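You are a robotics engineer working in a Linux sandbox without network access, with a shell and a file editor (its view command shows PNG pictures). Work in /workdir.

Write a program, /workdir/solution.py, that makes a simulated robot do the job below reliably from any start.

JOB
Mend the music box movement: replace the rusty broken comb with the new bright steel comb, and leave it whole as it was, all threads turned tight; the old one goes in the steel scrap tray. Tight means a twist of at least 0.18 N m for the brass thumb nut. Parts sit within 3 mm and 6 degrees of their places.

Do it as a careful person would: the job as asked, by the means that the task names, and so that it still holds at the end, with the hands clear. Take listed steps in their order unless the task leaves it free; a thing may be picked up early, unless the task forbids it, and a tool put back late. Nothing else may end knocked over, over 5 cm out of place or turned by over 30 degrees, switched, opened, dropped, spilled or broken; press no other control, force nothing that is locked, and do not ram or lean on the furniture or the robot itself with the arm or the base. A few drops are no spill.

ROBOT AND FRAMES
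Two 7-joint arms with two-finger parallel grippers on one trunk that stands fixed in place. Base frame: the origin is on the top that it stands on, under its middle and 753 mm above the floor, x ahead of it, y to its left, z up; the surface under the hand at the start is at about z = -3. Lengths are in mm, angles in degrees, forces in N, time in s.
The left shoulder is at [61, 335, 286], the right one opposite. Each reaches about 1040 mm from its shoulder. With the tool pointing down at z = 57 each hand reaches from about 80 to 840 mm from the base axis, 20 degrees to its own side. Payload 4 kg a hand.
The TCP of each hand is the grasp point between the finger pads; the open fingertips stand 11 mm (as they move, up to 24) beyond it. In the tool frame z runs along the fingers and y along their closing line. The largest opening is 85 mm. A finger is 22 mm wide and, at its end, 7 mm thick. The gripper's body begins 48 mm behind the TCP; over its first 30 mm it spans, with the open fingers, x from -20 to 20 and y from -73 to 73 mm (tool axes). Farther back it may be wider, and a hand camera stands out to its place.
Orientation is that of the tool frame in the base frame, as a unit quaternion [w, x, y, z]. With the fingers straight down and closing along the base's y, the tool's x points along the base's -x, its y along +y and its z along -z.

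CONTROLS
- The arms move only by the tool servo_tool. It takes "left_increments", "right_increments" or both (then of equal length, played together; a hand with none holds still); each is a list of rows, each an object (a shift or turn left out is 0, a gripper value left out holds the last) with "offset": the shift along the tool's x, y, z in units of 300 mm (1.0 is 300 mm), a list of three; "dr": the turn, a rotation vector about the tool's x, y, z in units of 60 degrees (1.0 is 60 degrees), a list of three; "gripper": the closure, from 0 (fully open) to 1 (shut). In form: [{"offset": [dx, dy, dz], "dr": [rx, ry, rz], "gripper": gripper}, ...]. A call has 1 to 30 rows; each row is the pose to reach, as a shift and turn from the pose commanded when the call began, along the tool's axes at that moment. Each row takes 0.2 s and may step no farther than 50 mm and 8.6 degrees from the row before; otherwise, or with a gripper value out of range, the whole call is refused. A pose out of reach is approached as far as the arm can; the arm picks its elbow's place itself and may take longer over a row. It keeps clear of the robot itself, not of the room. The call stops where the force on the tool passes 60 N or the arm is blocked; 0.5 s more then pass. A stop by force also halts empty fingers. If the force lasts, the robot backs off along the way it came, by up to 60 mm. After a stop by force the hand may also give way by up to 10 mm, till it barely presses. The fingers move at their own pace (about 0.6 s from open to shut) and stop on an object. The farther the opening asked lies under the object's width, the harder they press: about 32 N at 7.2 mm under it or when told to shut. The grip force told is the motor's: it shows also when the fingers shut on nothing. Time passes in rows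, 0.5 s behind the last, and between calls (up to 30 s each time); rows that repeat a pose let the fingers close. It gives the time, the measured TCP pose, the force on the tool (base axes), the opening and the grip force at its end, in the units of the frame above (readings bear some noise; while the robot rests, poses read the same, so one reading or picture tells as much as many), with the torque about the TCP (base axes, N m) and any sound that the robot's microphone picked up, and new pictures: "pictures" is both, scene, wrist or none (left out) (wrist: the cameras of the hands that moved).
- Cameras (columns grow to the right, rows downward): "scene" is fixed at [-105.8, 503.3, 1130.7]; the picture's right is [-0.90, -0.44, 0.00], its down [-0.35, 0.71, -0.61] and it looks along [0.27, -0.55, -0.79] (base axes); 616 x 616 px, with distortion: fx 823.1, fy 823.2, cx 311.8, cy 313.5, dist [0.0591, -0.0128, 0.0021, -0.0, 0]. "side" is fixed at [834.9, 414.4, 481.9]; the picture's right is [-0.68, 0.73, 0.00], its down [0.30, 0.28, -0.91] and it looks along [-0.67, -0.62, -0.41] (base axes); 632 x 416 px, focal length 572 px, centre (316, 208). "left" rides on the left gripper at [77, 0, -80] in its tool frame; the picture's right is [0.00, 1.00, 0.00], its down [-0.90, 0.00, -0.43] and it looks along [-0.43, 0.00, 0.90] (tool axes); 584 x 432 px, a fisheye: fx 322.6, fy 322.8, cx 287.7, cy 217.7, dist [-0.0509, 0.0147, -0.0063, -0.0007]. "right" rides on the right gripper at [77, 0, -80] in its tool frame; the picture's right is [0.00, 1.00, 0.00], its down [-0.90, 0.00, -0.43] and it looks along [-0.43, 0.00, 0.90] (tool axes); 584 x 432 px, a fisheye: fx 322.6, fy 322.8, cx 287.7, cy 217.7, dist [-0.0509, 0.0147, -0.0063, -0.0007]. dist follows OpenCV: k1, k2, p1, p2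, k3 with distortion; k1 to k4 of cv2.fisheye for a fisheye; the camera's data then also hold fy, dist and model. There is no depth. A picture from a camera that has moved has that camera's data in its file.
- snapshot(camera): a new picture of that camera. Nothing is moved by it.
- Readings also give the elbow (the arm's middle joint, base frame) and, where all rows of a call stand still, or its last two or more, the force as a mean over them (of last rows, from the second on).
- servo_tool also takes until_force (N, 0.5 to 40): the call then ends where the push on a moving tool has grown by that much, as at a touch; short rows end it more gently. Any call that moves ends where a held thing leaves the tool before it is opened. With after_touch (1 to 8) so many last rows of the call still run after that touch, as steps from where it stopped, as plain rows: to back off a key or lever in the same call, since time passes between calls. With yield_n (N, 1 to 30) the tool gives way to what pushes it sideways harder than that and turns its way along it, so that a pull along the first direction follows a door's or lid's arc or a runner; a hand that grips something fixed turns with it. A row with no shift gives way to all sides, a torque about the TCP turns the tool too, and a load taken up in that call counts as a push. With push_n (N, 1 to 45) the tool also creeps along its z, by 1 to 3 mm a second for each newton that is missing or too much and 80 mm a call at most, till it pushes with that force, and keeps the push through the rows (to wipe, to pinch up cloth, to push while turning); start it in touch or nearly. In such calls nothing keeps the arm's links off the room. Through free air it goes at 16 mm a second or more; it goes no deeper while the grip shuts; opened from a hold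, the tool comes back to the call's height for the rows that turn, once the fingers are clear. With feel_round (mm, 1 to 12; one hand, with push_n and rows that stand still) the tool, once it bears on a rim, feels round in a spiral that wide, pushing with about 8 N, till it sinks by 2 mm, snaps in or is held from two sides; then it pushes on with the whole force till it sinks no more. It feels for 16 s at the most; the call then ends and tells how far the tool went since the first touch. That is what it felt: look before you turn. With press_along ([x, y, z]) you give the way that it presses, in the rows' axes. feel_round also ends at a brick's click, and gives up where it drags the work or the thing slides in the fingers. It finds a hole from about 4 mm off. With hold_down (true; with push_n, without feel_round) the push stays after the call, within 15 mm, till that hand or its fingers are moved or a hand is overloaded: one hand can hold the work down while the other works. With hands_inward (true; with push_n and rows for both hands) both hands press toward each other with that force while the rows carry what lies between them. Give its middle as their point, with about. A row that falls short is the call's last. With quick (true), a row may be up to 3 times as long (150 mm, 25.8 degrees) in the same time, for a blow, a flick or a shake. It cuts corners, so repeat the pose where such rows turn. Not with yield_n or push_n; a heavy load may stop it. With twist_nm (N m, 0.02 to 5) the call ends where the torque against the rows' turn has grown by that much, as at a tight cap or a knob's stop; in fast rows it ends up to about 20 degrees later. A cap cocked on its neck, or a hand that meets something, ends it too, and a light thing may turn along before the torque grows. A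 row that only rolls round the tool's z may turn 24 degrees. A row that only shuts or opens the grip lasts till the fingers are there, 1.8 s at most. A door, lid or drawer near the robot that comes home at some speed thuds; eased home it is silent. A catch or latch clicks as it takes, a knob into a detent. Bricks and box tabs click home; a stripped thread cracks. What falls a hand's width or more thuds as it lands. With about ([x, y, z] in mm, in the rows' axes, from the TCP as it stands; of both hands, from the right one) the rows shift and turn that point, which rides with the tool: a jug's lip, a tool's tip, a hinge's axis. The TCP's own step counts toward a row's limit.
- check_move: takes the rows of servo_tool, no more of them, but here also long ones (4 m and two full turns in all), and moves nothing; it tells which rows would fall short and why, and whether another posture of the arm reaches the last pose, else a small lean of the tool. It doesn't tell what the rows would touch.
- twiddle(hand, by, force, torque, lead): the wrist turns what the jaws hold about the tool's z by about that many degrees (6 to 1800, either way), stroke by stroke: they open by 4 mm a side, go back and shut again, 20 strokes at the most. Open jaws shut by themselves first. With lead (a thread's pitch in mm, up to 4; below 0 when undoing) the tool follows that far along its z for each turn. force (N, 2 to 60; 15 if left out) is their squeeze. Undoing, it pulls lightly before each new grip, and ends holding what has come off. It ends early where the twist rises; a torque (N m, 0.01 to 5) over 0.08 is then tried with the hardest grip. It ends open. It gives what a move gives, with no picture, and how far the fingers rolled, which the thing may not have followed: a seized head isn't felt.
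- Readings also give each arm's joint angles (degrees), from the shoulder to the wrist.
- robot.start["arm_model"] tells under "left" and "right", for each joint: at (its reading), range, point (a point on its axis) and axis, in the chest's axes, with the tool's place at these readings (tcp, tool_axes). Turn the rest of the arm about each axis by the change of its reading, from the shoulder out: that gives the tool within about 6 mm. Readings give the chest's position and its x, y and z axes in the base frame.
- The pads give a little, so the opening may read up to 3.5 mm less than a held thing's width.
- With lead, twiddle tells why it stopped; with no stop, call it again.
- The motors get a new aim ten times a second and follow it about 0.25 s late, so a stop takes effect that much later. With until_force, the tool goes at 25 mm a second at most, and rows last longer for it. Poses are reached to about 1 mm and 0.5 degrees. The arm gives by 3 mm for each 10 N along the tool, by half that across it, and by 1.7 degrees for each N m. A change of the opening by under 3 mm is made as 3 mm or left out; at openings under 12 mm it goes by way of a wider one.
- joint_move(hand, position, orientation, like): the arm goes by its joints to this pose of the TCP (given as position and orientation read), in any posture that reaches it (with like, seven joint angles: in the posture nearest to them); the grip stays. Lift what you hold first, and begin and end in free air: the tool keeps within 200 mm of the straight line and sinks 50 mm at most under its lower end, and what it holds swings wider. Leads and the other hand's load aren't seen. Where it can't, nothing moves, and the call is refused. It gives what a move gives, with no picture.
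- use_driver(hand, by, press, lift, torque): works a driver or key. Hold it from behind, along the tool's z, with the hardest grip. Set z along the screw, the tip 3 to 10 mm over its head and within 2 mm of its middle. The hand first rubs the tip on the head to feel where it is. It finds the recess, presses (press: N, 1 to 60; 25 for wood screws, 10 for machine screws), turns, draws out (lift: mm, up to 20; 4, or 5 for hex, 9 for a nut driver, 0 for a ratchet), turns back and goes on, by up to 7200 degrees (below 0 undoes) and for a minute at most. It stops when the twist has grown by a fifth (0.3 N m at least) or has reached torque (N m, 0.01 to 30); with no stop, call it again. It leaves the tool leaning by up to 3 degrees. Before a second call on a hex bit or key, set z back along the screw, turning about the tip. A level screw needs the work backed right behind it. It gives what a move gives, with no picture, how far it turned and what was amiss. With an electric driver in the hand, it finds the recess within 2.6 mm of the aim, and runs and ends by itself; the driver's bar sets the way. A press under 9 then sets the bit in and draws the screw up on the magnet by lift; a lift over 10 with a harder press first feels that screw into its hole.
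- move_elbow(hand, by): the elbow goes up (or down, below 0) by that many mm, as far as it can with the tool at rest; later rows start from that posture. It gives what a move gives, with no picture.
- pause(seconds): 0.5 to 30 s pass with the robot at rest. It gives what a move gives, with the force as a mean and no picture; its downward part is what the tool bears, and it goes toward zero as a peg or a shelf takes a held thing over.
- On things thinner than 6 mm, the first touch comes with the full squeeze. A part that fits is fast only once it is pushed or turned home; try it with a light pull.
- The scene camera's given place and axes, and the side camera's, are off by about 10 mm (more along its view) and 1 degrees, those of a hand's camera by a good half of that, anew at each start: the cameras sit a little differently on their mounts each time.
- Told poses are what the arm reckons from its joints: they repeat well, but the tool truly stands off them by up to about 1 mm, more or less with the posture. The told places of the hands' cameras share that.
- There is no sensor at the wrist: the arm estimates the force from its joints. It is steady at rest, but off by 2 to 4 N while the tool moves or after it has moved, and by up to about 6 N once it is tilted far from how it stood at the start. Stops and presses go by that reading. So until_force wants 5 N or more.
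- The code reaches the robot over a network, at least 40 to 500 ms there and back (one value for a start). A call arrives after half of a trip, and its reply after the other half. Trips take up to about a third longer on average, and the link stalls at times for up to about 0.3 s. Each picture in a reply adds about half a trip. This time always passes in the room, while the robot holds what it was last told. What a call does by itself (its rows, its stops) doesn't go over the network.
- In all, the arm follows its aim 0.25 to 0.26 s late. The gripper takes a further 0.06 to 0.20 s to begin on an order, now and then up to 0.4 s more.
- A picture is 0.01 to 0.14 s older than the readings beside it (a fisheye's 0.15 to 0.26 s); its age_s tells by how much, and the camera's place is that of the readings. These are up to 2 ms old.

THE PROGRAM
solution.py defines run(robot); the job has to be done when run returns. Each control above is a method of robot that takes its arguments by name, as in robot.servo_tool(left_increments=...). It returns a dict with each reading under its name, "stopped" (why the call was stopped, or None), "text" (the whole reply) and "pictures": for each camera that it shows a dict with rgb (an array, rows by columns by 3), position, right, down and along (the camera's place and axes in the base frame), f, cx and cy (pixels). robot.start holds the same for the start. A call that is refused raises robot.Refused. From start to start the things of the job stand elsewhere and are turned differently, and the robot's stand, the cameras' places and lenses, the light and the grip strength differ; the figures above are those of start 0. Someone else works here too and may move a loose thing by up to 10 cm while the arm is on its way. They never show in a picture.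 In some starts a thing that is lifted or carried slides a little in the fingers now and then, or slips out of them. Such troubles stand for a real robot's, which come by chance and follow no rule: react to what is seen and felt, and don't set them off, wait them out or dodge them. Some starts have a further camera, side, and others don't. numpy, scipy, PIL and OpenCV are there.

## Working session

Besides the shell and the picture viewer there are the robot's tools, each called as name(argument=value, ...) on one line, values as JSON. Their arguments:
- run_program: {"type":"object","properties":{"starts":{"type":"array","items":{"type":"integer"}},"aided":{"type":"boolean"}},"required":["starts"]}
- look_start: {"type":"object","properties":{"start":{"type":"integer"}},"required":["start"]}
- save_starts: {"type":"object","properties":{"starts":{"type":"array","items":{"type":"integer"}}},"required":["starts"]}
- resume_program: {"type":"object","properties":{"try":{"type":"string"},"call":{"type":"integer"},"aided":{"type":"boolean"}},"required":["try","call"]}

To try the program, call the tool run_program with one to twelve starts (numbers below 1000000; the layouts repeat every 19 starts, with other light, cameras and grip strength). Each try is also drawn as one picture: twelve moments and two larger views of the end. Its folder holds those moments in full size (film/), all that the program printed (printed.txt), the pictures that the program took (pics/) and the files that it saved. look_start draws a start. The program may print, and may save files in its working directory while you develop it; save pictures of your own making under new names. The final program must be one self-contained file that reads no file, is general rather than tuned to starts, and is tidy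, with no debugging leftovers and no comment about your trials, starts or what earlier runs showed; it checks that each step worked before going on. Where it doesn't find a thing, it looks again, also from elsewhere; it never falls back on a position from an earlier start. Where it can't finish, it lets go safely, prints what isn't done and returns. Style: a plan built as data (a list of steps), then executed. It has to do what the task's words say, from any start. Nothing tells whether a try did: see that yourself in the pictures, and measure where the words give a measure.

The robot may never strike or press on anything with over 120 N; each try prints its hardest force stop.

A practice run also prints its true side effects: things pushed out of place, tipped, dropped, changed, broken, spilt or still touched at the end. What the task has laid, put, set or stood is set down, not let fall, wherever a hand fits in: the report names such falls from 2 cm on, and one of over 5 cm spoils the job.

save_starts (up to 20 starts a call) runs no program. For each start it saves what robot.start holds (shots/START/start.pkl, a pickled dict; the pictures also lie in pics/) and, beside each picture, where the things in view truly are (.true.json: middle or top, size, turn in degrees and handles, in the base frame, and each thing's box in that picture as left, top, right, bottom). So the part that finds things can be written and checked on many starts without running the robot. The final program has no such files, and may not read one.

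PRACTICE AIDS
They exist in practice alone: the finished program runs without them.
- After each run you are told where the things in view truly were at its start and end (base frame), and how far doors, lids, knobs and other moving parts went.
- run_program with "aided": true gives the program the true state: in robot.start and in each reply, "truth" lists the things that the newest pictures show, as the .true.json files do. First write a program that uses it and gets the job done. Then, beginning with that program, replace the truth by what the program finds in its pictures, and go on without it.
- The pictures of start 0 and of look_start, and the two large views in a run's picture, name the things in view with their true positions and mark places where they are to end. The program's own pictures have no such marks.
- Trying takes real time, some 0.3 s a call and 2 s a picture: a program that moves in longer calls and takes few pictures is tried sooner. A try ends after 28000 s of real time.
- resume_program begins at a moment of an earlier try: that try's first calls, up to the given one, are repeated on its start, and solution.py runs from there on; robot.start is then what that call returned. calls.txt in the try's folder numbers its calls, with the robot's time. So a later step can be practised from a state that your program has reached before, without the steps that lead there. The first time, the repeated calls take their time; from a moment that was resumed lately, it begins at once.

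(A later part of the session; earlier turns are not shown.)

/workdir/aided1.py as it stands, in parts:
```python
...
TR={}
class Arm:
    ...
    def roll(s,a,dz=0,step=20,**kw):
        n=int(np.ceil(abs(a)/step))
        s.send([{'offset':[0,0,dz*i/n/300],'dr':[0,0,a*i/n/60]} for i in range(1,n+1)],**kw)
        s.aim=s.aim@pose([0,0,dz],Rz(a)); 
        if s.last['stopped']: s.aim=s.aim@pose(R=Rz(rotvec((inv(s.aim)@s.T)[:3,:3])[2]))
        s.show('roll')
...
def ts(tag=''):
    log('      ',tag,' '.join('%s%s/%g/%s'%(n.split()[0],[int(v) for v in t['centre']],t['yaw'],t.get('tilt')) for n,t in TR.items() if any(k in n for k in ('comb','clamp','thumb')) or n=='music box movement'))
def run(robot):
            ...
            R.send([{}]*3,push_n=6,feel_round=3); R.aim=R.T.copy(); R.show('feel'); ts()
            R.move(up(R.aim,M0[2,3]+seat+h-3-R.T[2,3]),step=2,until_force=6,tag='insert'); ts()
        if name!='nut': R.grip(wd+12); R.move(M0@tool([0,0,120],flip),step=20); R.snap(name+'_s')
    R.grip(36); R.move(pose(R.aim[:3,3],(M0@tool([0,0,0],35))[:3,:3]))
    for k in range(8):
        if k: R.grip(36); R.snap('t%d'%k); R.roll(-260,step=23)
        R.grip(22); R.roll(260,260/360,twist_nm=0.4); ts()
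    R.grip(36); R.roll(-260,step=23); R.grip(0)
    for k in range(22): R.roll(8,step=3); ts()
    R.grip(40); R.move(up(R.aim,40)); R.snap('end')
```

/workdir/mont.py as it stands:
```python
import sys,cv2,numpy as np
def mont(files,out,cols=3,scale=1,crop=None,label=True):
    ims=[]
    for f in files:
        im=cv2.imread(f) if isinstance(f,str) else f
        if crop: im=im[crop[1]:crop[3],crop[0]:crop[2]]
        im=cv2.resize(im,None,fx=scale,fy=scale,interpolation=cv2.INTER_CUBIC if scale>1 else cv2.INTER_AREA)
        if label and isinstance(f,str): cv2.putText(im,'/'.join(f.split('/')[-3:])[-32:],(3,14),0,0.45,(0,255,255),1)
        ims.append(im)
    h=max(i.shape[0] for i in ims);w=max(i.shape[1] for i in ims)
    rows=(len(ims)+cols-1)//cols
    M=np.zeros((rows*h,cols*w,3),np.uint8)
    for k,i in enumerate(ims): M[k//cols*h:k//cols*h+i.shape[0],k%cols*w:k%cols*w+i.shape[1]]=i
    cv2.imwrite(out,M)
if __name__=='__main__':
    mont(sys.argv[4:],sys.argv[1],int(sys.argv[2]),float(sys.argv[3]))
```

```bash
cd /workdir && grep -v '^  *[0-9.]* [lr] \(move\|grip\|roll\)' runs/010_start2/log.txt | cut -c1-230 | awk 'NR>25' | head -110
```

```text
 104.8 r pull     [254.1 -34.7 123.7] 36.8 [-0.1 -0.   0. ] e [ 0.1 -0.5  0.6] F [ 0.6 -1.3 -3.7] Tz 0.06 w 24.7 19.8 J [  8  52 -81 118  57  67 101] 
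       nut_h music[283, -35, 40]/-91/0 bright[255, 127, 9]/-154/0 black[253, -35, 59]/-91/0 brass[253, -35, 106]/-75/1 rusty[267, -35, 49]/-91/0
       nut_d music[283, -35, 40]/-91/0 bright[255, 127, 9]/-154/0 black[253, -35, 59]/-91/0 brass[232, 213, 11]/65/0 rusty[267, -35, 49]/-91/0
       nonut music[283, -35, 40]/-91/0 bright[255, 127, 9]/-154/0 black[253, -35, 59]/-91/0 brass[232, 213, 11]/65/0 rusty[267, -35, 49]/-91/0
      off [1.02 0.89 0.5 ]
 122.7 r settle   [254.6 -33.6  77. ] 177.1 [-0.  -0.1  0. ] e [-0.4 -0.3  0. ] F [ 0.  -0.6 -0.5] Tz -0.1 w 64.0 0.1 J [ 42  29 -19 122  18  32 -77] 
      off [-0.58 -0.61 -0.5 ]
 123.6 r settle   [254.  -34.3  76.4] 177.1 [-0.  -0.1  0. ] e [-0.5 -0.4 -0.1] F [ 0.6 -0.2 -0.1] Tz -0.02 w 64.0 0.2 J [ 43  30 -19 122  18  31 -77] 
      off [0.02 0.09 0.1 ]
       bar_pre music[283, -35, 40]/-91/0 bright[255, 127, 9]/-154/0 black[253, -35, 59]/-91/0 brass[232, 213, 11]/65/0 rusty[267, -35, 49]/-91/0
       bar_g music[283, -35, 40]/-91/0 bright[255, 127, 9]/-154/0 black[254, -34, 59]/-92/0 brass[232, 213, 11]/65/0 rusty[267, -35, 49]/-92/0
 126.5 r pull     [253.9 -34.5  79.7] 177.1 [-0.  -0.1  0. ] e [-0.6 -0.6 -0.8] F [-1.2  1.  -2.2] Tz -0.07 w 49.9 35.1 J [ 42  29 -19 122  18  32 -77] 
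        music[283, -35, 40]/-91/0 bright[255, 127, 9]/-154/0 black[253, -34, 62]/-92/0 brass[232, 213, 11]/65/0 rusty[267, -35, 49]/-92/0
 127.7 r pull     [254.7 -34.   88.6] 177.1 [-0.1 -0.1  0. ] e [ 0.2 -0.1  0.1] F [ 0.1  0.  -3. ] Tz -0.02 w 49.9 35.9 J [ 42  28 -20 121  17  34 -76] 
        music[283, -35, 40]/-91/0 bright[255, 127, 9]/-154/0 black[254, -34, 71]/-92/0 brass[232, 213, 11]/65/0 rusty[267, -35, 49]/-92/0
 129.9 r pull     [254.3 -34.2 110.3] 177.1 [-0.  -0.1  0. ] e [-0.2 -0.3 -0.2] F [ 2.3 -0.2 -2.7] Tz -0.11 w 49.9 35.5 J [ 40  25 -21 120  15  38 -75] 
        music[283, -35, 40]/-91/0 bright[255, 127, 9]/-154/0 black[254, -34, 93]/-92/0 brass[232, 213, 11]/65/0 rusty[267, -35, 49]/-92/0
       bar_h music[283, -35, 40]/-91/0 bright[255, 127, 9]/-154/0 black[254, -34, 93]/-92/0 brass[232, 213, 11]/65/0 rusty[267, -35, 49]/-92/0
       bar_d music[283, -35, 40]/-91/0 bright[255, 127, 9]/-154/0 black[356, 206, 8]/-92/0 brass[232, 213, 11]/65/0 rusty[267, -35, 49]/-92/0
 150.6 l posture  [284.1 -34.8 222.7] -3.0 [ 0.7  9.9 -0. ] e [ 0.1  1.  -0.3] F [ 0.  -0.1  0. ] Tz -0.05 w 85.3 0.0 J [ 20  36 -55  90  21  73 106] 
like [ 23.  25. -54. 110.  15.  50.  86.]
       l0 music[283, -35, 40]/-91/0 bright[255, 127, 9]/-154/0 black[356, 206, 8]/-92/0 brass[232, 213, 11]/65/0 rusty[267, -35, 49]/-92/0
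       l1 music[283, -35, 40]/-91/0 bright[255, 127, 9]/-154/0 black[356, 206, 8]/-92/0 brass[232, 213, 11]/65/0 rusty[267, -35, 49]/-92/0
       l2 music[283, -35, 40]/-91/0 bright[255, 127, 9]/-154/0 black[356, 206, 8]/-92/0 brass[232, 213, 11]/65/0 rusty[267, -35, 49]/-92/0
       nobar music[283, -35, 40]/-91/0 bright[255, 127, 9]/-154/0 black[356, 206, 8]/-92/0 brass[232, 213, 11]/65/0 rusty[267, -35, 49]/-92/0
      off [ 0.22  0.19 -0.3 ]
 167.4 l settle   [253.9 -34.4  64.5] -2.9 [ 0.1 -0.2  0. ] e [-0.3 -0.4  0.8] F [-1.3 -1.  -0.3] Tz -0.14 w 66.3 0.0 J [ 36  41 -39 111  39  42  85] 
      off [ 0.12  0.19 -0.5 ]
       old_g music[283, -35, 40]/-91/0 bright[255, 127, 9]/-154/0 black[356, 206, 8]/-92/0 brass[232, 213, 11]/65/0 rusty[267, -35, 49]/-92/0
 170.2 l pull     [254.1 -34.4  67.5] -2.9 [-0.  -0.2  0. ] e [-0.1 -0.4 -0.2] F [-1.1 -1.1 -1.6] Tz -0.12 w 52.5 35.5 J [ 35  41 -40 111  38  42  85] 
        music[283, -35, 40]/-91/0 bright[255, 127, 9]/-154/0 black[356, 206, 8]/-92/0 brass[232, 213, 11]/65/0 rusty[267, -35, 52]/-92/0
 171.4 l pull     [253.6 -34.4  76.1] -3.0 [-0.  -0.2  0. ] e [-0.6 -0.4  0.4] F [-1.3 -1.  -1.7] Tz -0.16 w 52.5 35.9 J [ 35  40 -40 110  38  44  86] 
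        music[283, -35, 40]/-91/0 bright[255, 127, 9]/-154/0 black[356, 206, 8]/-92/0 brass[232, 213, 11]/65/0 rusty[267, -35, 60]/-92/0
 172.6 l pull     [254.2 -34.3  84. ] -2.9 [-0.  -0.2  0. ] e [-0.  -0.3  0.3] F [-1.  -0.9 -1.3] Tz -0.1 w 52.5 35.4 J [ 34  39 -41 110  37  45  87] 
        music[283, -35, 40]/-91/0 bright[255, 127, 9]/-154/0 black[356, 206, 8]/-92/0 brass[232, 213, 11]/65/0 rusty[268, -34, 68]/-92/0
 175.1 l pull     [254.  -34.6 112.5] -2.9 [-0.  -0.2  0. ] e [-0.2 -0.6  0.8] F [-0.6 -1.5 -1.6] Tz 0.12 w 52.5 35.8 J [ 32  37 -44 108  34  49  89] 
        music[283, -35, 40]/-91/0 bright[255, 127, 9]/-154/0 black[356, 206, 8]/-92/0 brass[232, 213, 11]/65/0 rusty[267, -35, 97]/-92/0
       old_h music[283, -35, 40]/-91/0 bright[255, 127, 9]/-154/0 black[356, 206, 8]/-92/0 brass[232, 213, 11]/65/0 rusty[267, -35, 97]/-92/0
       tray_h music[283, -35, 40]/-91/0 bright[255, 127, 9]/-154/0 black[356, 206, 8]/-92/0 brass[232, 213, 11]/65/0 rusty[254, -224, 111]/-92/0
       old_d music[283, -35, 40]/-91/0 bright[255, 127, 9]/-154/0 black[356, 206, 8]/-92/0 brass[232, 213, 11]/65/0 rusty[254, -225, 13]/-92/0
       e0 music[283, -35, 40]/-91/0 bright[255, 127, 9]/-154/0 black[356, 206, 8]/-92/0 brass[232, 213, 11]/65/0 rusty[254, -225, 13]/-92/0
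       e1 music[283, -35, 40]/-91/0 bright[255, 127, 9]/-154/0 black[356, 206, 8]/-92/0 brass[232, 213, 11]/65/0 rusty[254, -225, 13]/-92/0
       e2 music[283, -35, 40]/-91/0 bright[255, 127, 9]/-154/0 black[356, 206, 8]/-92/0 brass[232, 213, 11]/65/0 rusty[254, -225, 13]/-92/0
       e3 music[283, -35, 40]/-91/0 bright[255, 127, 9]/-154/0 black[356, 206, 8]/-92/0 brass[232, 213, 11]/65/0 rusty[254, -225, 13]/-92/0
       e4 music[283, -35, 40]/-91/0 bright[255, 127, 9]/-154/0 black[356, 206, 8]/-92/0 brass[232, 213, 11]/65/0 rusty[254, -225, 13]/-92/0
       e5 music[283, -35, 40]/-91/0 bright[255, 127, 9]/-154/0 black[356, 206, 8]/-92/0 brass[232, 213, 11]/65/0 rusty[254, -225, 13]/-92/0
 214.7 r posture  [284.1 -35.6 223.3] -92.8 [-0.1  0.1  0. ] e [0.1 0.2 0.3] F [-1.  -1.5 -0.5] Tz -0.02 w 64.0 0.1 J [ 27  17 -33 106  10  60  24] 
like [ 35.  25. -29. 110.  15.  50.  12.]
       new_p music[283, -35, 40]/-91/0 bright[255, 127, 9]/-154/0 black[356, 206, 8]/-92/0 brass[232, 213, 11]/65/0 rusty[254, -225, 13]/-92/0
       new_h1 music[283, -35, 40]/-91/0 bright[255, 127, 107]/-153/0 black[356, 206, 8]/-92/0 brass[232, 213, 11]/65/0 rusty[254, -225, 13]/-92/0
       new_h2 music[283, -35, 40]/-91/0 bright[267, -35, 95]/-93/0 black[356, 206, 8]/-92/0 brass[232, 213, 11]/65/0 rusty[254, -225, 13]/-92/0
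truth off [-0.5   0.29]
      off [-0.5   0.29  0.  ]
 226.9 r settle   [254.  -34.7 101. ] -3.1 [-0.2  0.1  0. ] e [ 0.5 -0.8  0. ] F [ 0.7 -0.2  0.5] Tz -0.04 w 52.0 35.8 J [ 21  35 -51 119  40  44  80] 
      off [-0.6   0.19 -0.4 ]
 227.7 r settle   [253.3 -33.4 100.8] -3.1 [-0.2  0.1  0. ] e [0.4 0.3 0.2] F [ 0.9 -1.2  0. ] Tz 0.0 w 52.0 35.6 J [ 21  35 -51 119  40  44  80] 
      off [ 0.1  -1.11 -0.2 ]
 228.5 r settle   [253.  -35.2 100.4] -3.1 [-0.2  0.1  0. ] e [-0.  -0.3  0. ] F [ 1.7  0.9 -0.7] Tz -0.28 w 52.0 35.5 J [ 21  35 -51 120  40  44  80] 
      off [0.4  0.69 0.2 ]
       new_h3 music[283, -35, 40]/-91/0 bright[267, -36, 84]/-93/0 black[356, 206, 8]/-92/0 brass[232, 213, 11]/65/0 rusty[254, -225, 13]/-92/0
 233.3 r insert   [253.8 -34.8  64.8] -2.9 [-0.2  0.   0. ] e [0.8 0.1 3.4] F [-0.8 -0.1  0.8] Tz 0.1 w 52.0 35.6 J [ 25  39 -45 122  46  39  76] stopped in row 20 (right hand): the force on the tool changed by as much as was aske
       new_i music[283, -35, 40]/-91/0 bright[267, -35, 49]/-92/0 black[356, 206, 8]/-92/0 brass[232, 213, 11]/65/0 rusty[254, -225, 13]/-92/0
       new_s music[283, -35, 40]/-91/0 bright[267, -35, 49]/-92/0 black[356, 206, 8]/-92/0 brass[232, 213, 11]/65/0 rusty[254, -225, 13]/-92/0
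       bar_p music[283, -35, 40]/-91/0 bright[267, -35, 49]/-92/0 black[356, 206, 8]/-92/0 brass[232, 213, 11]/65/0 rusty[254, -225, 13]/-92/0
       bar_h1 music[283, -35, 40]/-91/0 bright[267, -35, 49]/-92/0 black[356, 205, 106]/-92/0 brass[232, 213, 11]/65/0 rusty[254, -225, 13]/-92/0
       bar_h2 music[283, -35, 40]/-91/0 bright[267, -35, 49]/-92/0 black[253, -35, 93]/-93/0 brass[232, 213, 11]/65/0 rusty[254, -225, 13]/-92/0
truth off [-1.   -0.48]
      off [-1.   -0.48  0.  ]
 252.1 r settle   [252.7 -35.  101.4] 176.9 [ 0.5  0.2 -0. ] e [-0.3 -0.3 -0.1] F [-0.2 -1.  -0.7] Tz 0.02 w 49.9 35.5 J [ 55  24  -2 121   1  34 -60] 
      off [-0.1   0.62  0.  ]
 252.8 r settle   [252.2 -33.6 101.4] 176.9 [ 0.5  0.2 -0. ] e [-0.7  0.5 -0.1] F [ 1.4 -1.5 -0.2] Tz 0.05 w 49.9 35.4 J [ 55  24  -2 121   1  34 -60] 
      off [ 0.4  -0.78  0.  ]
 253.6 r settle   [252.8 -34.8 101. ] 176.9 [ 0.5  0.3 -0. ] e [-0.5  0.  -0.5] F [ 0.9 -0.4  0. ] Tz 0.13 w 49.9 35.7 J [ 55  24  -2 121   1  34 -60] 
      off [-0.2   0.42  0.4 ]
       bar_h3 music[283, -35, 40]/-91/0 bright[267, -35, 49]/-92/0 black[253, -35, 83]/-93/0 brass[232, 213, 11]/65/0 rusty[254, -225, 13]/-92/0
 256.7 r insert   [253.3 -34.9  83.2] 176.9 [ 0.4  0.3 -0. ] e [-0.  -0.1  9.7] F [ 1.4  0.7 -0.1] Tz 0.0 w 49.9 35.8 J [ 55  27  -2 122   1  31 -60] stopped in row 12 (right hand): the force on the tool changed by as much as was 
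       bar_i music[283, -35, 40]/-91/0 bright[267, -35, 49]/-92/0 black[253, -35, 65]/-93/0 brass[232, 213, 11]/65/0 rusty[254, -225, 13]/-92/0
 260.7 r feel     [253.5 -34.2  77.2] 178.1 [ 0.5  0.1 -0. ] e [0. 0. 0.] F [-1.3 -1.3  0.8] Tz -0.16 w 49.9 35.5 J [ 55  28  -2 122   1  30 -60] the right tool went since the first touch: [0.2, 0.9, -6.1] | stopped in row 3 (righ
        music[283, -35, 40]/-91/0 bright[267, -35, 49]/-92/0 black[254, -34, 59]/-92/0 brass[232, 213, 11]/65/0 rusty[254, -225, 13]/-92/0
 261.9 r insert   [253.5 -34.2  77.2] 177.9 [ 0.5  0.1 -0. ] e [0.  0.  3.7] F [-2.1 -1.   0. ] Tz -0.19 w 49.9 35.6 J [ 55  28  -2 122   1  30 -60] stopped in row 2 (right hand): the force on the tool changed by as much as was as
        music[283, -35, 40]/-91/0 bright[267, -35, 49]/-92/0 black[254, -34, 59]/-92/0 brass[232, 213, 11]/65/0 rusty[254, -225, 13]/-92/0
       bar_s music[283, -35, 40]/-91/0 bright[267, -35, 49]/-92/0 black[254, -34, 59]/-92/0 brass[232, 213, 11]/65/0 rusty[254, -225, 13]/-92/0
       nut_p music[283, -35, 40]/-91/0 bright[267, -35, 49]/-92/0 black[254, -34, 59]/-92/0 brass[232, 213, 11]/65/0 rusty[254, -225, 13]/-92/0
       nut_h1 music[283, -35, 40]/-91/0 bright[267, -35, 49]/-92/0 black[254, -34, 59]/-92/0 brass[232, 213, 105]/66/0 rusty[254, -225, 13]/-92/0
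       nut_h2 music[283, -35, 40]/-91/0 bright[267, -35, 49]/-92/0 black[254, -34, 59]/-92/0 brass[253, -35, 97]/63/0 rusty[254, -225, 13]/-92/0
truth off [-1.   -1.48]
      off [-1.   -1.48  0.  ]
 279.8 r settle   [253.3 -35.9 104.7] -3.1 [-0.1  0.1  0. ] e [ 0.3 -0.2 -0.3] F [-0.5 -0.6 -2.2] Tz -0.05 w 25.2 36.1 J [ 21  34 -50 119  38  44  82] 
      off [-0.6   1.22  0.1 ]
 280.6 r settle   [252.5 -34.4 104.5] -3.1 [-0.1  0.1  0. ] e [ 0.1  0.1 -0.6] F [-0.2 -1.2 -1.9] Tz -0.09 w 25.2 36.1 J [ 21  34 -50 119  38  44  82] 
      off [ 0.2  -0.28  0.3 ]
 281.4 r settle   [252.4 -34.4 105.4] -3.1 [-0.1  0.1  0. ] e [-0.2  0.3  0. ] F [0.5 0.1 0.3] Tz -0.12 w 25.2 35.6 J [ 21  34 -50 119  38  44  82] 
      off [ 0.3  -0.28 -0.6 ]
       nut_h3 music[283, -35, 40]/-91/0 bright[267, -35, 49]/-92/0 black[254, -34, 59]/-92/0 brass[252, -34, 88]/63/0 rusty[254, -225, 13]/-92/0
 283.8 r insert   [252.8 -34.6  94.3] -3.1 [-0.1  0.1  0. ] e [0.2 0.1 1.9] F [1.8 0.6 0.5] Tz 0.03 w 25.2 36.1 J [ 22  35 -48 120  39  42  81] stopped in row 7 (right hand): the force on the tool changed by as much as was asked; 
       nut_i music[283, -35, 40]/-91/0 bright[266, -36, 49]/-92/0 black[253, -34, 59]/-92/0 brass[253, -35, 77]/63/0 rusty[254, -225, 13]/-92/0
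        music[281, -35, 40]/-91/0 bright[265, -36, 49]/-92/0 black[251, -35, 59]/-92/0 brass[251, -35, 76]/156/0 rusty[254, -225, 13]/-92/0
       t1 music[281, -35, 40]/-91/0 bright[265, -36, 49]/-92/0 black[251, -35, 59]/-92/0 brass[251, -35, 76]/156/0 rusty[254, -225, 13]/-92/0
        music[281, -35, 40]/-92/0 bright[265, -35, 49]/-93/0 black[251, -33, 59]/-92/0 brass[251, -34, 75]/-114/0 rusty[254, -225, 13]/-92/0
       t2 music[281, -35, 40]/-92/0 bright[265, -35, 49]/-93/0 black[252, -33, 59]/-92/0 brass[251, -34, 75]/-114/0 rusty[254, -225, 13]/-92/0
        music[282, -36, 40]/-92/0 bright[266, -36, 49]/-93/0 black[252, -34, 59]/-92/0 brass[252, -35, 75]/-21/0 rusty[254, -225, 13]/-92/0
       t3 music[282, -36, 40]/-92/0 bright[266, -36, 49]/-93/0 black[252, -34, 59]/-92/0 brass[252, -35, 75]/-21/0 rusty[254, -225, 13]/-92/0
        music[282, -36, 40]/-92/0 bright[265, -36, 49]/-93/0 black[251, -34, 59]/-92/0 brass[252, -35, 74]/76/0 rusty[254, -225, 13]/-92/0
       t4 music[282, -36, 40]/-92/0 bright[265, -36, 49]/-93/0 black[251, -34, 59]/-92/0 brass[252, -35, 74]/77/0 rusty[254, -225, 13]/-92/0
        music[282, -36, 40]/-92/0 bright[266, -36, 49]/-93/0 black[252, -35, 59]/-92/0 brass[252, -35, 73]/178/0 rusty[254, -225, 13]/-92/0
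       t5 music[282, -36, 40]/-92/0 bright[266, -36, 49]/-93/0 black[252, -35, 59]/-92/0 brass[252, -35, 73]/177/0 rusty[254, -225, 13]/-92/0
        music[280, -35, 40]/-93/0 bright[264, -35, 49]/-94/0 black[250, -33, 59]/-93/0 brass[250, -33, 72]/-71/0 rusty[254, -225, 13]/-92/0
       t6 music[280, -35, 40]/-93/0 bright[264, -35, 49]/-94/0 black[250, -33, 59]/-93/0 brass[250, -33, 72]/-71/0 rusty[254, -225, 13]/-92/0
        music[283, -37, 40]/-92/0 bright[267, -37, 49]/-93/0 black[253, -35, 59]/-92/0 brass[253, -36, 72]/20/0 rusty[254, -225, 13]/-92/0
       t7 music[283, -37, 40]/-92/0 bright[267, -37, 49]/-93/0 black[253, -35, 59]/-92/0 brass[253, -36, 72]/20/0 rusty[254, -225, 13]/-92/0
```

View /workdir/runs/010_start2/film.png

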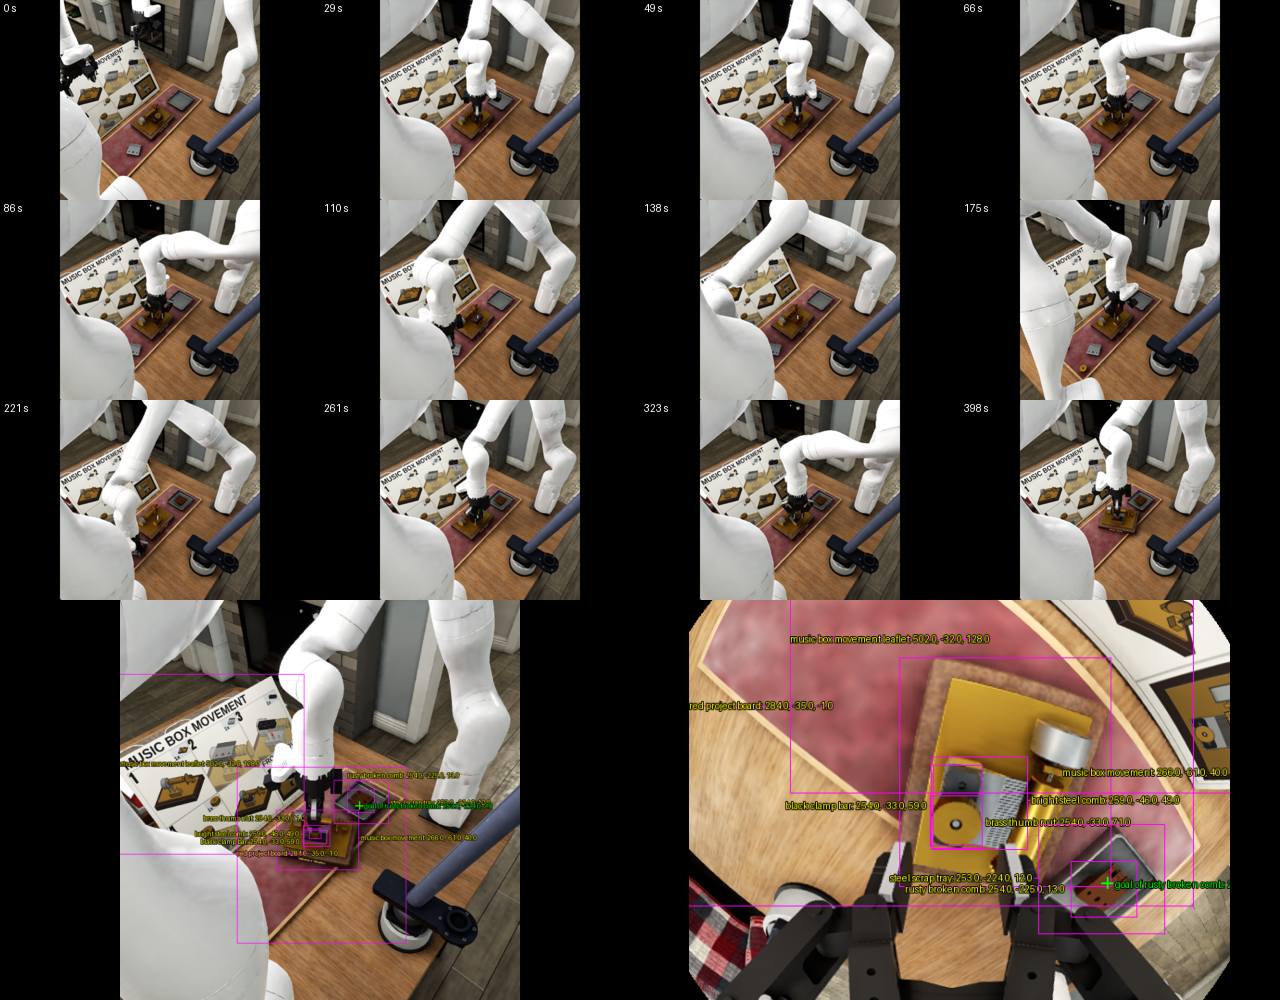

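```bash
cd /workdir && tail -56 runs/010_start2/log.txt | sed -E 's/bright.*brass/brass/; s/rusty.*//; s/J \[.*\]//' | cut -c1-170 | paste - - | cut -c1-230 | awk '{$1=$1};1'
```

```text
354.1 r grip [252.6 -34.4 90.1] 132.2 [-0. -0.1 0. ] e [-0.2 0.2 0.9] F [-1.5 0.3 -1.9] Tz -0.24 w 35.9 0.0 t7 music[283, -37, 40]/-92/0 brass[253, -36, 72]/20/0
358.1 r roll [252.6 -34.6 89.2] 32.0 [ 0.1 0. -0. ] e [-0.2 0. -0. ] F [ 0. 0.6 -0.2] Tz 0.17 w 35.9 0.2 359.1 r grip [253.4 -35.7 89.2] 31.9 [-0.1 -0. 0. ] e [ 0.6 -1.1 -0. ] F [ 2.3 -2.1 -0.6] Tz 0.05 w 26.
362.8 r roll [250.8 -34.3 87.9] 132.1 [ 0.1 -0. 0. ] e [-2. 0.3 -0.6] F [-1.9 -0.6 -2.3] Tz -0.09 w 24.7 17.4 music[280, -35, 40]/-93/0 brass[250, -33, 71]/110/0
363.9 r grip [252.3 -34.3 88.9] 132.1 [ 0.1 -0. 0. ] e [-0.5 0.3 0.4] F [ 0.2 -1. -2.4] Tz -0.12 w 35.9 0.0 367.9 r roll [253.1 -34.3 89.1] 32.0 [ 0.1 -0.1 0. ] e [0.3 0.3 0.6] F [-1. -0.7 -1.6] Tz -0.21 w 35.
369.0 r grip [251.9 -33. 89.3] 32.2 [ 0.3 -0. 0. ] e [-0.9 1.6 0.8] F [-2.8 0.2 -0.6] Tz -0.06 w 26.5 36.4 370.2 r roll [251.9 -33.2 89.2] 24.2 [ 0.1 -0.1 0. ] e [-0.9 1.4 0.7] F [ 0.2 0.6 -0.7] Tz -0.12 w
music[280, -35, 40]/-93/0 brass[250, -34, 71]/101/0 371.4 r roll [252.1 -33.5 89.2] 16.2 [ 0.2 -0.1 0. ] e [-0.7 1.1 0.7] F [-2.1 1.4 -0.9] Tz -0.01 w 26.0 35.7
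music[280, -35, 40]/-93/0 brass[250, -34, 71]/93/0 372.6 r roll [252.3 -33.6 89.2] 8.4 [ 0.3 0. -0. ] e [-0.5 1. 0.7] F [-1.5 2. -1.8] Tz -0.06 w 26.0 35.9
music[280, -35, 40]/-93/0 brass[250, -34, 71]/85/0 373.7 r roll [252.3 -33.9 89.2] 0.5 [ 0.3 -0.1 0. ] e [-0.5 0.7 0.7] F [-0.7 -0.2 -1.6] Tz 0.07 w 26.0 36.5
music[280, -36, 40]/-93/0 brass[250, -34, 71]/77/0 374.9 r roll [252.3 -34.1 89.2] -7.3 [ 0.3 -0.1 0. ] e [-0.5 0.5 0.7] F [-2.9 2.5 -1. ] Tz 0.02 w 26.0 36.0
music[280, -36, 40]/-93/0 brass[250, -34, 71]/69/0 376.1 r roll [252. -34.4 89.1] -15.5 [ 0.3 -0.2 0. ] e [-0.8 0.2 0.6] F [ 0.5 0.4 -1.5] Tz 0.09 w 26.0 35.5
music[280, -36, 40]/-93/0 brass[250, -34, 71]/61/0 377.3 r roll [251.9 -34.5 89.1] -23.5 [ 0.2 -0.2 0. ] e [-0.9 0.1 0.6] F [ 1.3 0. -0.7] Tz 0.28 w 26.0 36.1
music[280, -36, 40]/-93/0 brass[250, -34, 71]/53/0 378.4 r roll [251.8 -34.7 89.1] -31.3 [ 0.1 -0.1 0. ] e [-1. -0.1 0.6] F [-2.5 -1.5 -1.1] Tz 0.36 w 26.0 35.6
music[280, -36, 40]/-93/0 brass[250, -34, 71]/45/0 379.6 r roll [252.1 -34.3 89. ] -39.3 [ 0.1 -0.1 0. ] e [-0.7 0.3 0.5] F [-2.1 -1.7 -0.6] Tz 0.33 w 26.0 35.9
music[281, -35, 40]/-94/0 brass[251, -33, 71]/38/0 380.8 r roll [252.2 -34.6 88.7] -47.4 [-0. -0.1 0. ] e [-0.6 0. 0.2] F [ 1.2 -1. -0.5] Tz 0.41 w 26.8 36.1
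music[281, -35, 40]/-94/0 brass[251, -33, 71]/37/0 382.0 r roll [251.9 -34.6 88.6] -55.4 [-0.1 -0.1 0. ] e [-0.9 0. 0.1] F [ 0.8 -0.7 -1.4] Tz 0.21 w 26.8 35.5
music[281, -35, 40]/-94/0 brass[251, -33, 71]/37/0 383.1 r roll [252.1 -35. 88.3] -63.8 [-0.2 -0. 0. ] e [-0.7 -0.4 -0.2] F [-1.3 -4. -0.7] Tz -0.01 w 26.5 35.9
music[281, -35, 40]/-94/0 brass[251, -33, 71]/37/0 384.3 r roll [251.9 -35.3 88.1] -72.2 [-0.1 0.1 0. ] e [-0.9 -0.7 -0.4] F [-3.6 -1. -0.8] Tz -0.26 w 25.2 35.1
music[281, -35, 40]/-94/0 brass[251, -33, 71]/37/0 386.2 r roll [252.6 -34. 88.3] -79.6 [ 0. -0.2 0. ] e [-0.2 0.6 -0.2] F [ 0.3 -0.9 -0.5] Tz -0.21 w 25.2 36.1
music[282, -35, 40]/-96/0 brass[252, -32, 71]/34/0 387.4 r roll [252.7 -34.6 88.2] -87.2 [ 0. -0.2 0. ] e [-0.1 0. -0.3] F [-0.6 1.6 -1. ] Tz 0.27 w 25.2 36.3
music[281, -39, 40]/-102/0 brass[252, -32, 71]/27/0 388.6 r roll [252.8 -34.5 88.3] -95.3 [-0.2 0. 0. ] e [ 0. 0.1 -0.2] F [-1.4 0.6 -1.3] Tz 0.22 w 25.2 36.3
music[281, -42, 40]/-109/0 brass[253, -32, 71]/19/0 389.8 r roll [253. -34.4 88.4] -103.4 [-0.2 0. 0. ] e [ 0.2 0.2 -0.1] F [ 2.9 1.4 -0.6] Tz 0.15 w 25.2 35.8
music[280, -46, 40]/-117/0 brass[253, -32, 71]/11/0 390.9 r roll [252.9 -34.7 88.4] -111.5 [-0.2 0. 0. ] e [ 0.1 -0.1 -0.1] F [-1.2 -0.9 -2.8] Tz 0.33 w 25.2 36.1
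music[278, -50, 40]/-125/0 brass[253, -33, 71]/3/0 392.1 r roll [253. -34.9 88.4] -119.2 [-0.1 -0.1 0. ] e [ 0.2 -0.3 -0.1] F [ 0.8 -1.2 0.2] Tz 0.25 w 25.2 35.6
music[276, -53, 40]/-132/0 brass[254, -33, 71]/-5/0 393.3 r roll [253. -34.7 88.5] -127.3 [-0.1 -0.1 0. ] e [ 0.2 -0.1 -0. ] F [ 0.3 -0.8 -1.7] Tz 0.24 w 25.2 35.8
music[273, -56, 40]/-140/0 brass[254, -33, 71]/-13/0 394.5 r roll [253. -34.8 88.6] -135.4 [-0.3 0. 0. ] e [ 0.2 -0.2 0.1] F [-0.1 -0.3 -0.7] Tz -0.02 w 25.2 35.7
music[270, -59, 40]/-148/0 brass[254, -33, 71]/-21/0 395.6 r roll [252.9 -34.6 88.6] -143.5 [-0.1 -0.1 0. ] e [0.1 0. 0.1] F [ 0.5 -1.3 -0.9] Tz 0.2 w 25.2 36.0
music[266, -61, 40]/-156/0 brass[254, -33, 71]/-29/0 397.4 r grip [252.9 -34.6 88.4] -144.0 [-0.1 -0.1 0. ] e [ 0.1 0. -0.1] F [ 0.8 -1. -1.9] Tz 0.02 w 40.0 0.0
398.3 r move [251.9 -34.7 128.8] -144.0 [-0.1 -0.1 0. ] e [-0.9 -0.1 0.3] F [ 0.8 -1.4 -2.6] Tz -0.19 w 40.0 0.0 end music[266, -61, 40]/-156/0 brass[254, -33, 71]/-29/0
```

```bash
cd /workdir && python3 - <<'E'
s=open('aided1.py').read()
s=s.replace("for k in range(22): R.roll(8,step=3); ts()","y0=TR['music box movement']['yaw']\n    for k in range(22):\n        R.roll(8,step=3); ts()\n        if abs(TR['music box movement']['yaw']-y0)>6: break")
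open('aided1.py','w').write(s)
E
cp aided1.py solution.py; cd runs/010_start2; python3 ../../mont.py ../../v/m.png 3 1 k0.png k1.png k2.png u1.png nut_h.png nonut.png bar_g.png bar_h.png nobar.png
```

```text
(no output)
```

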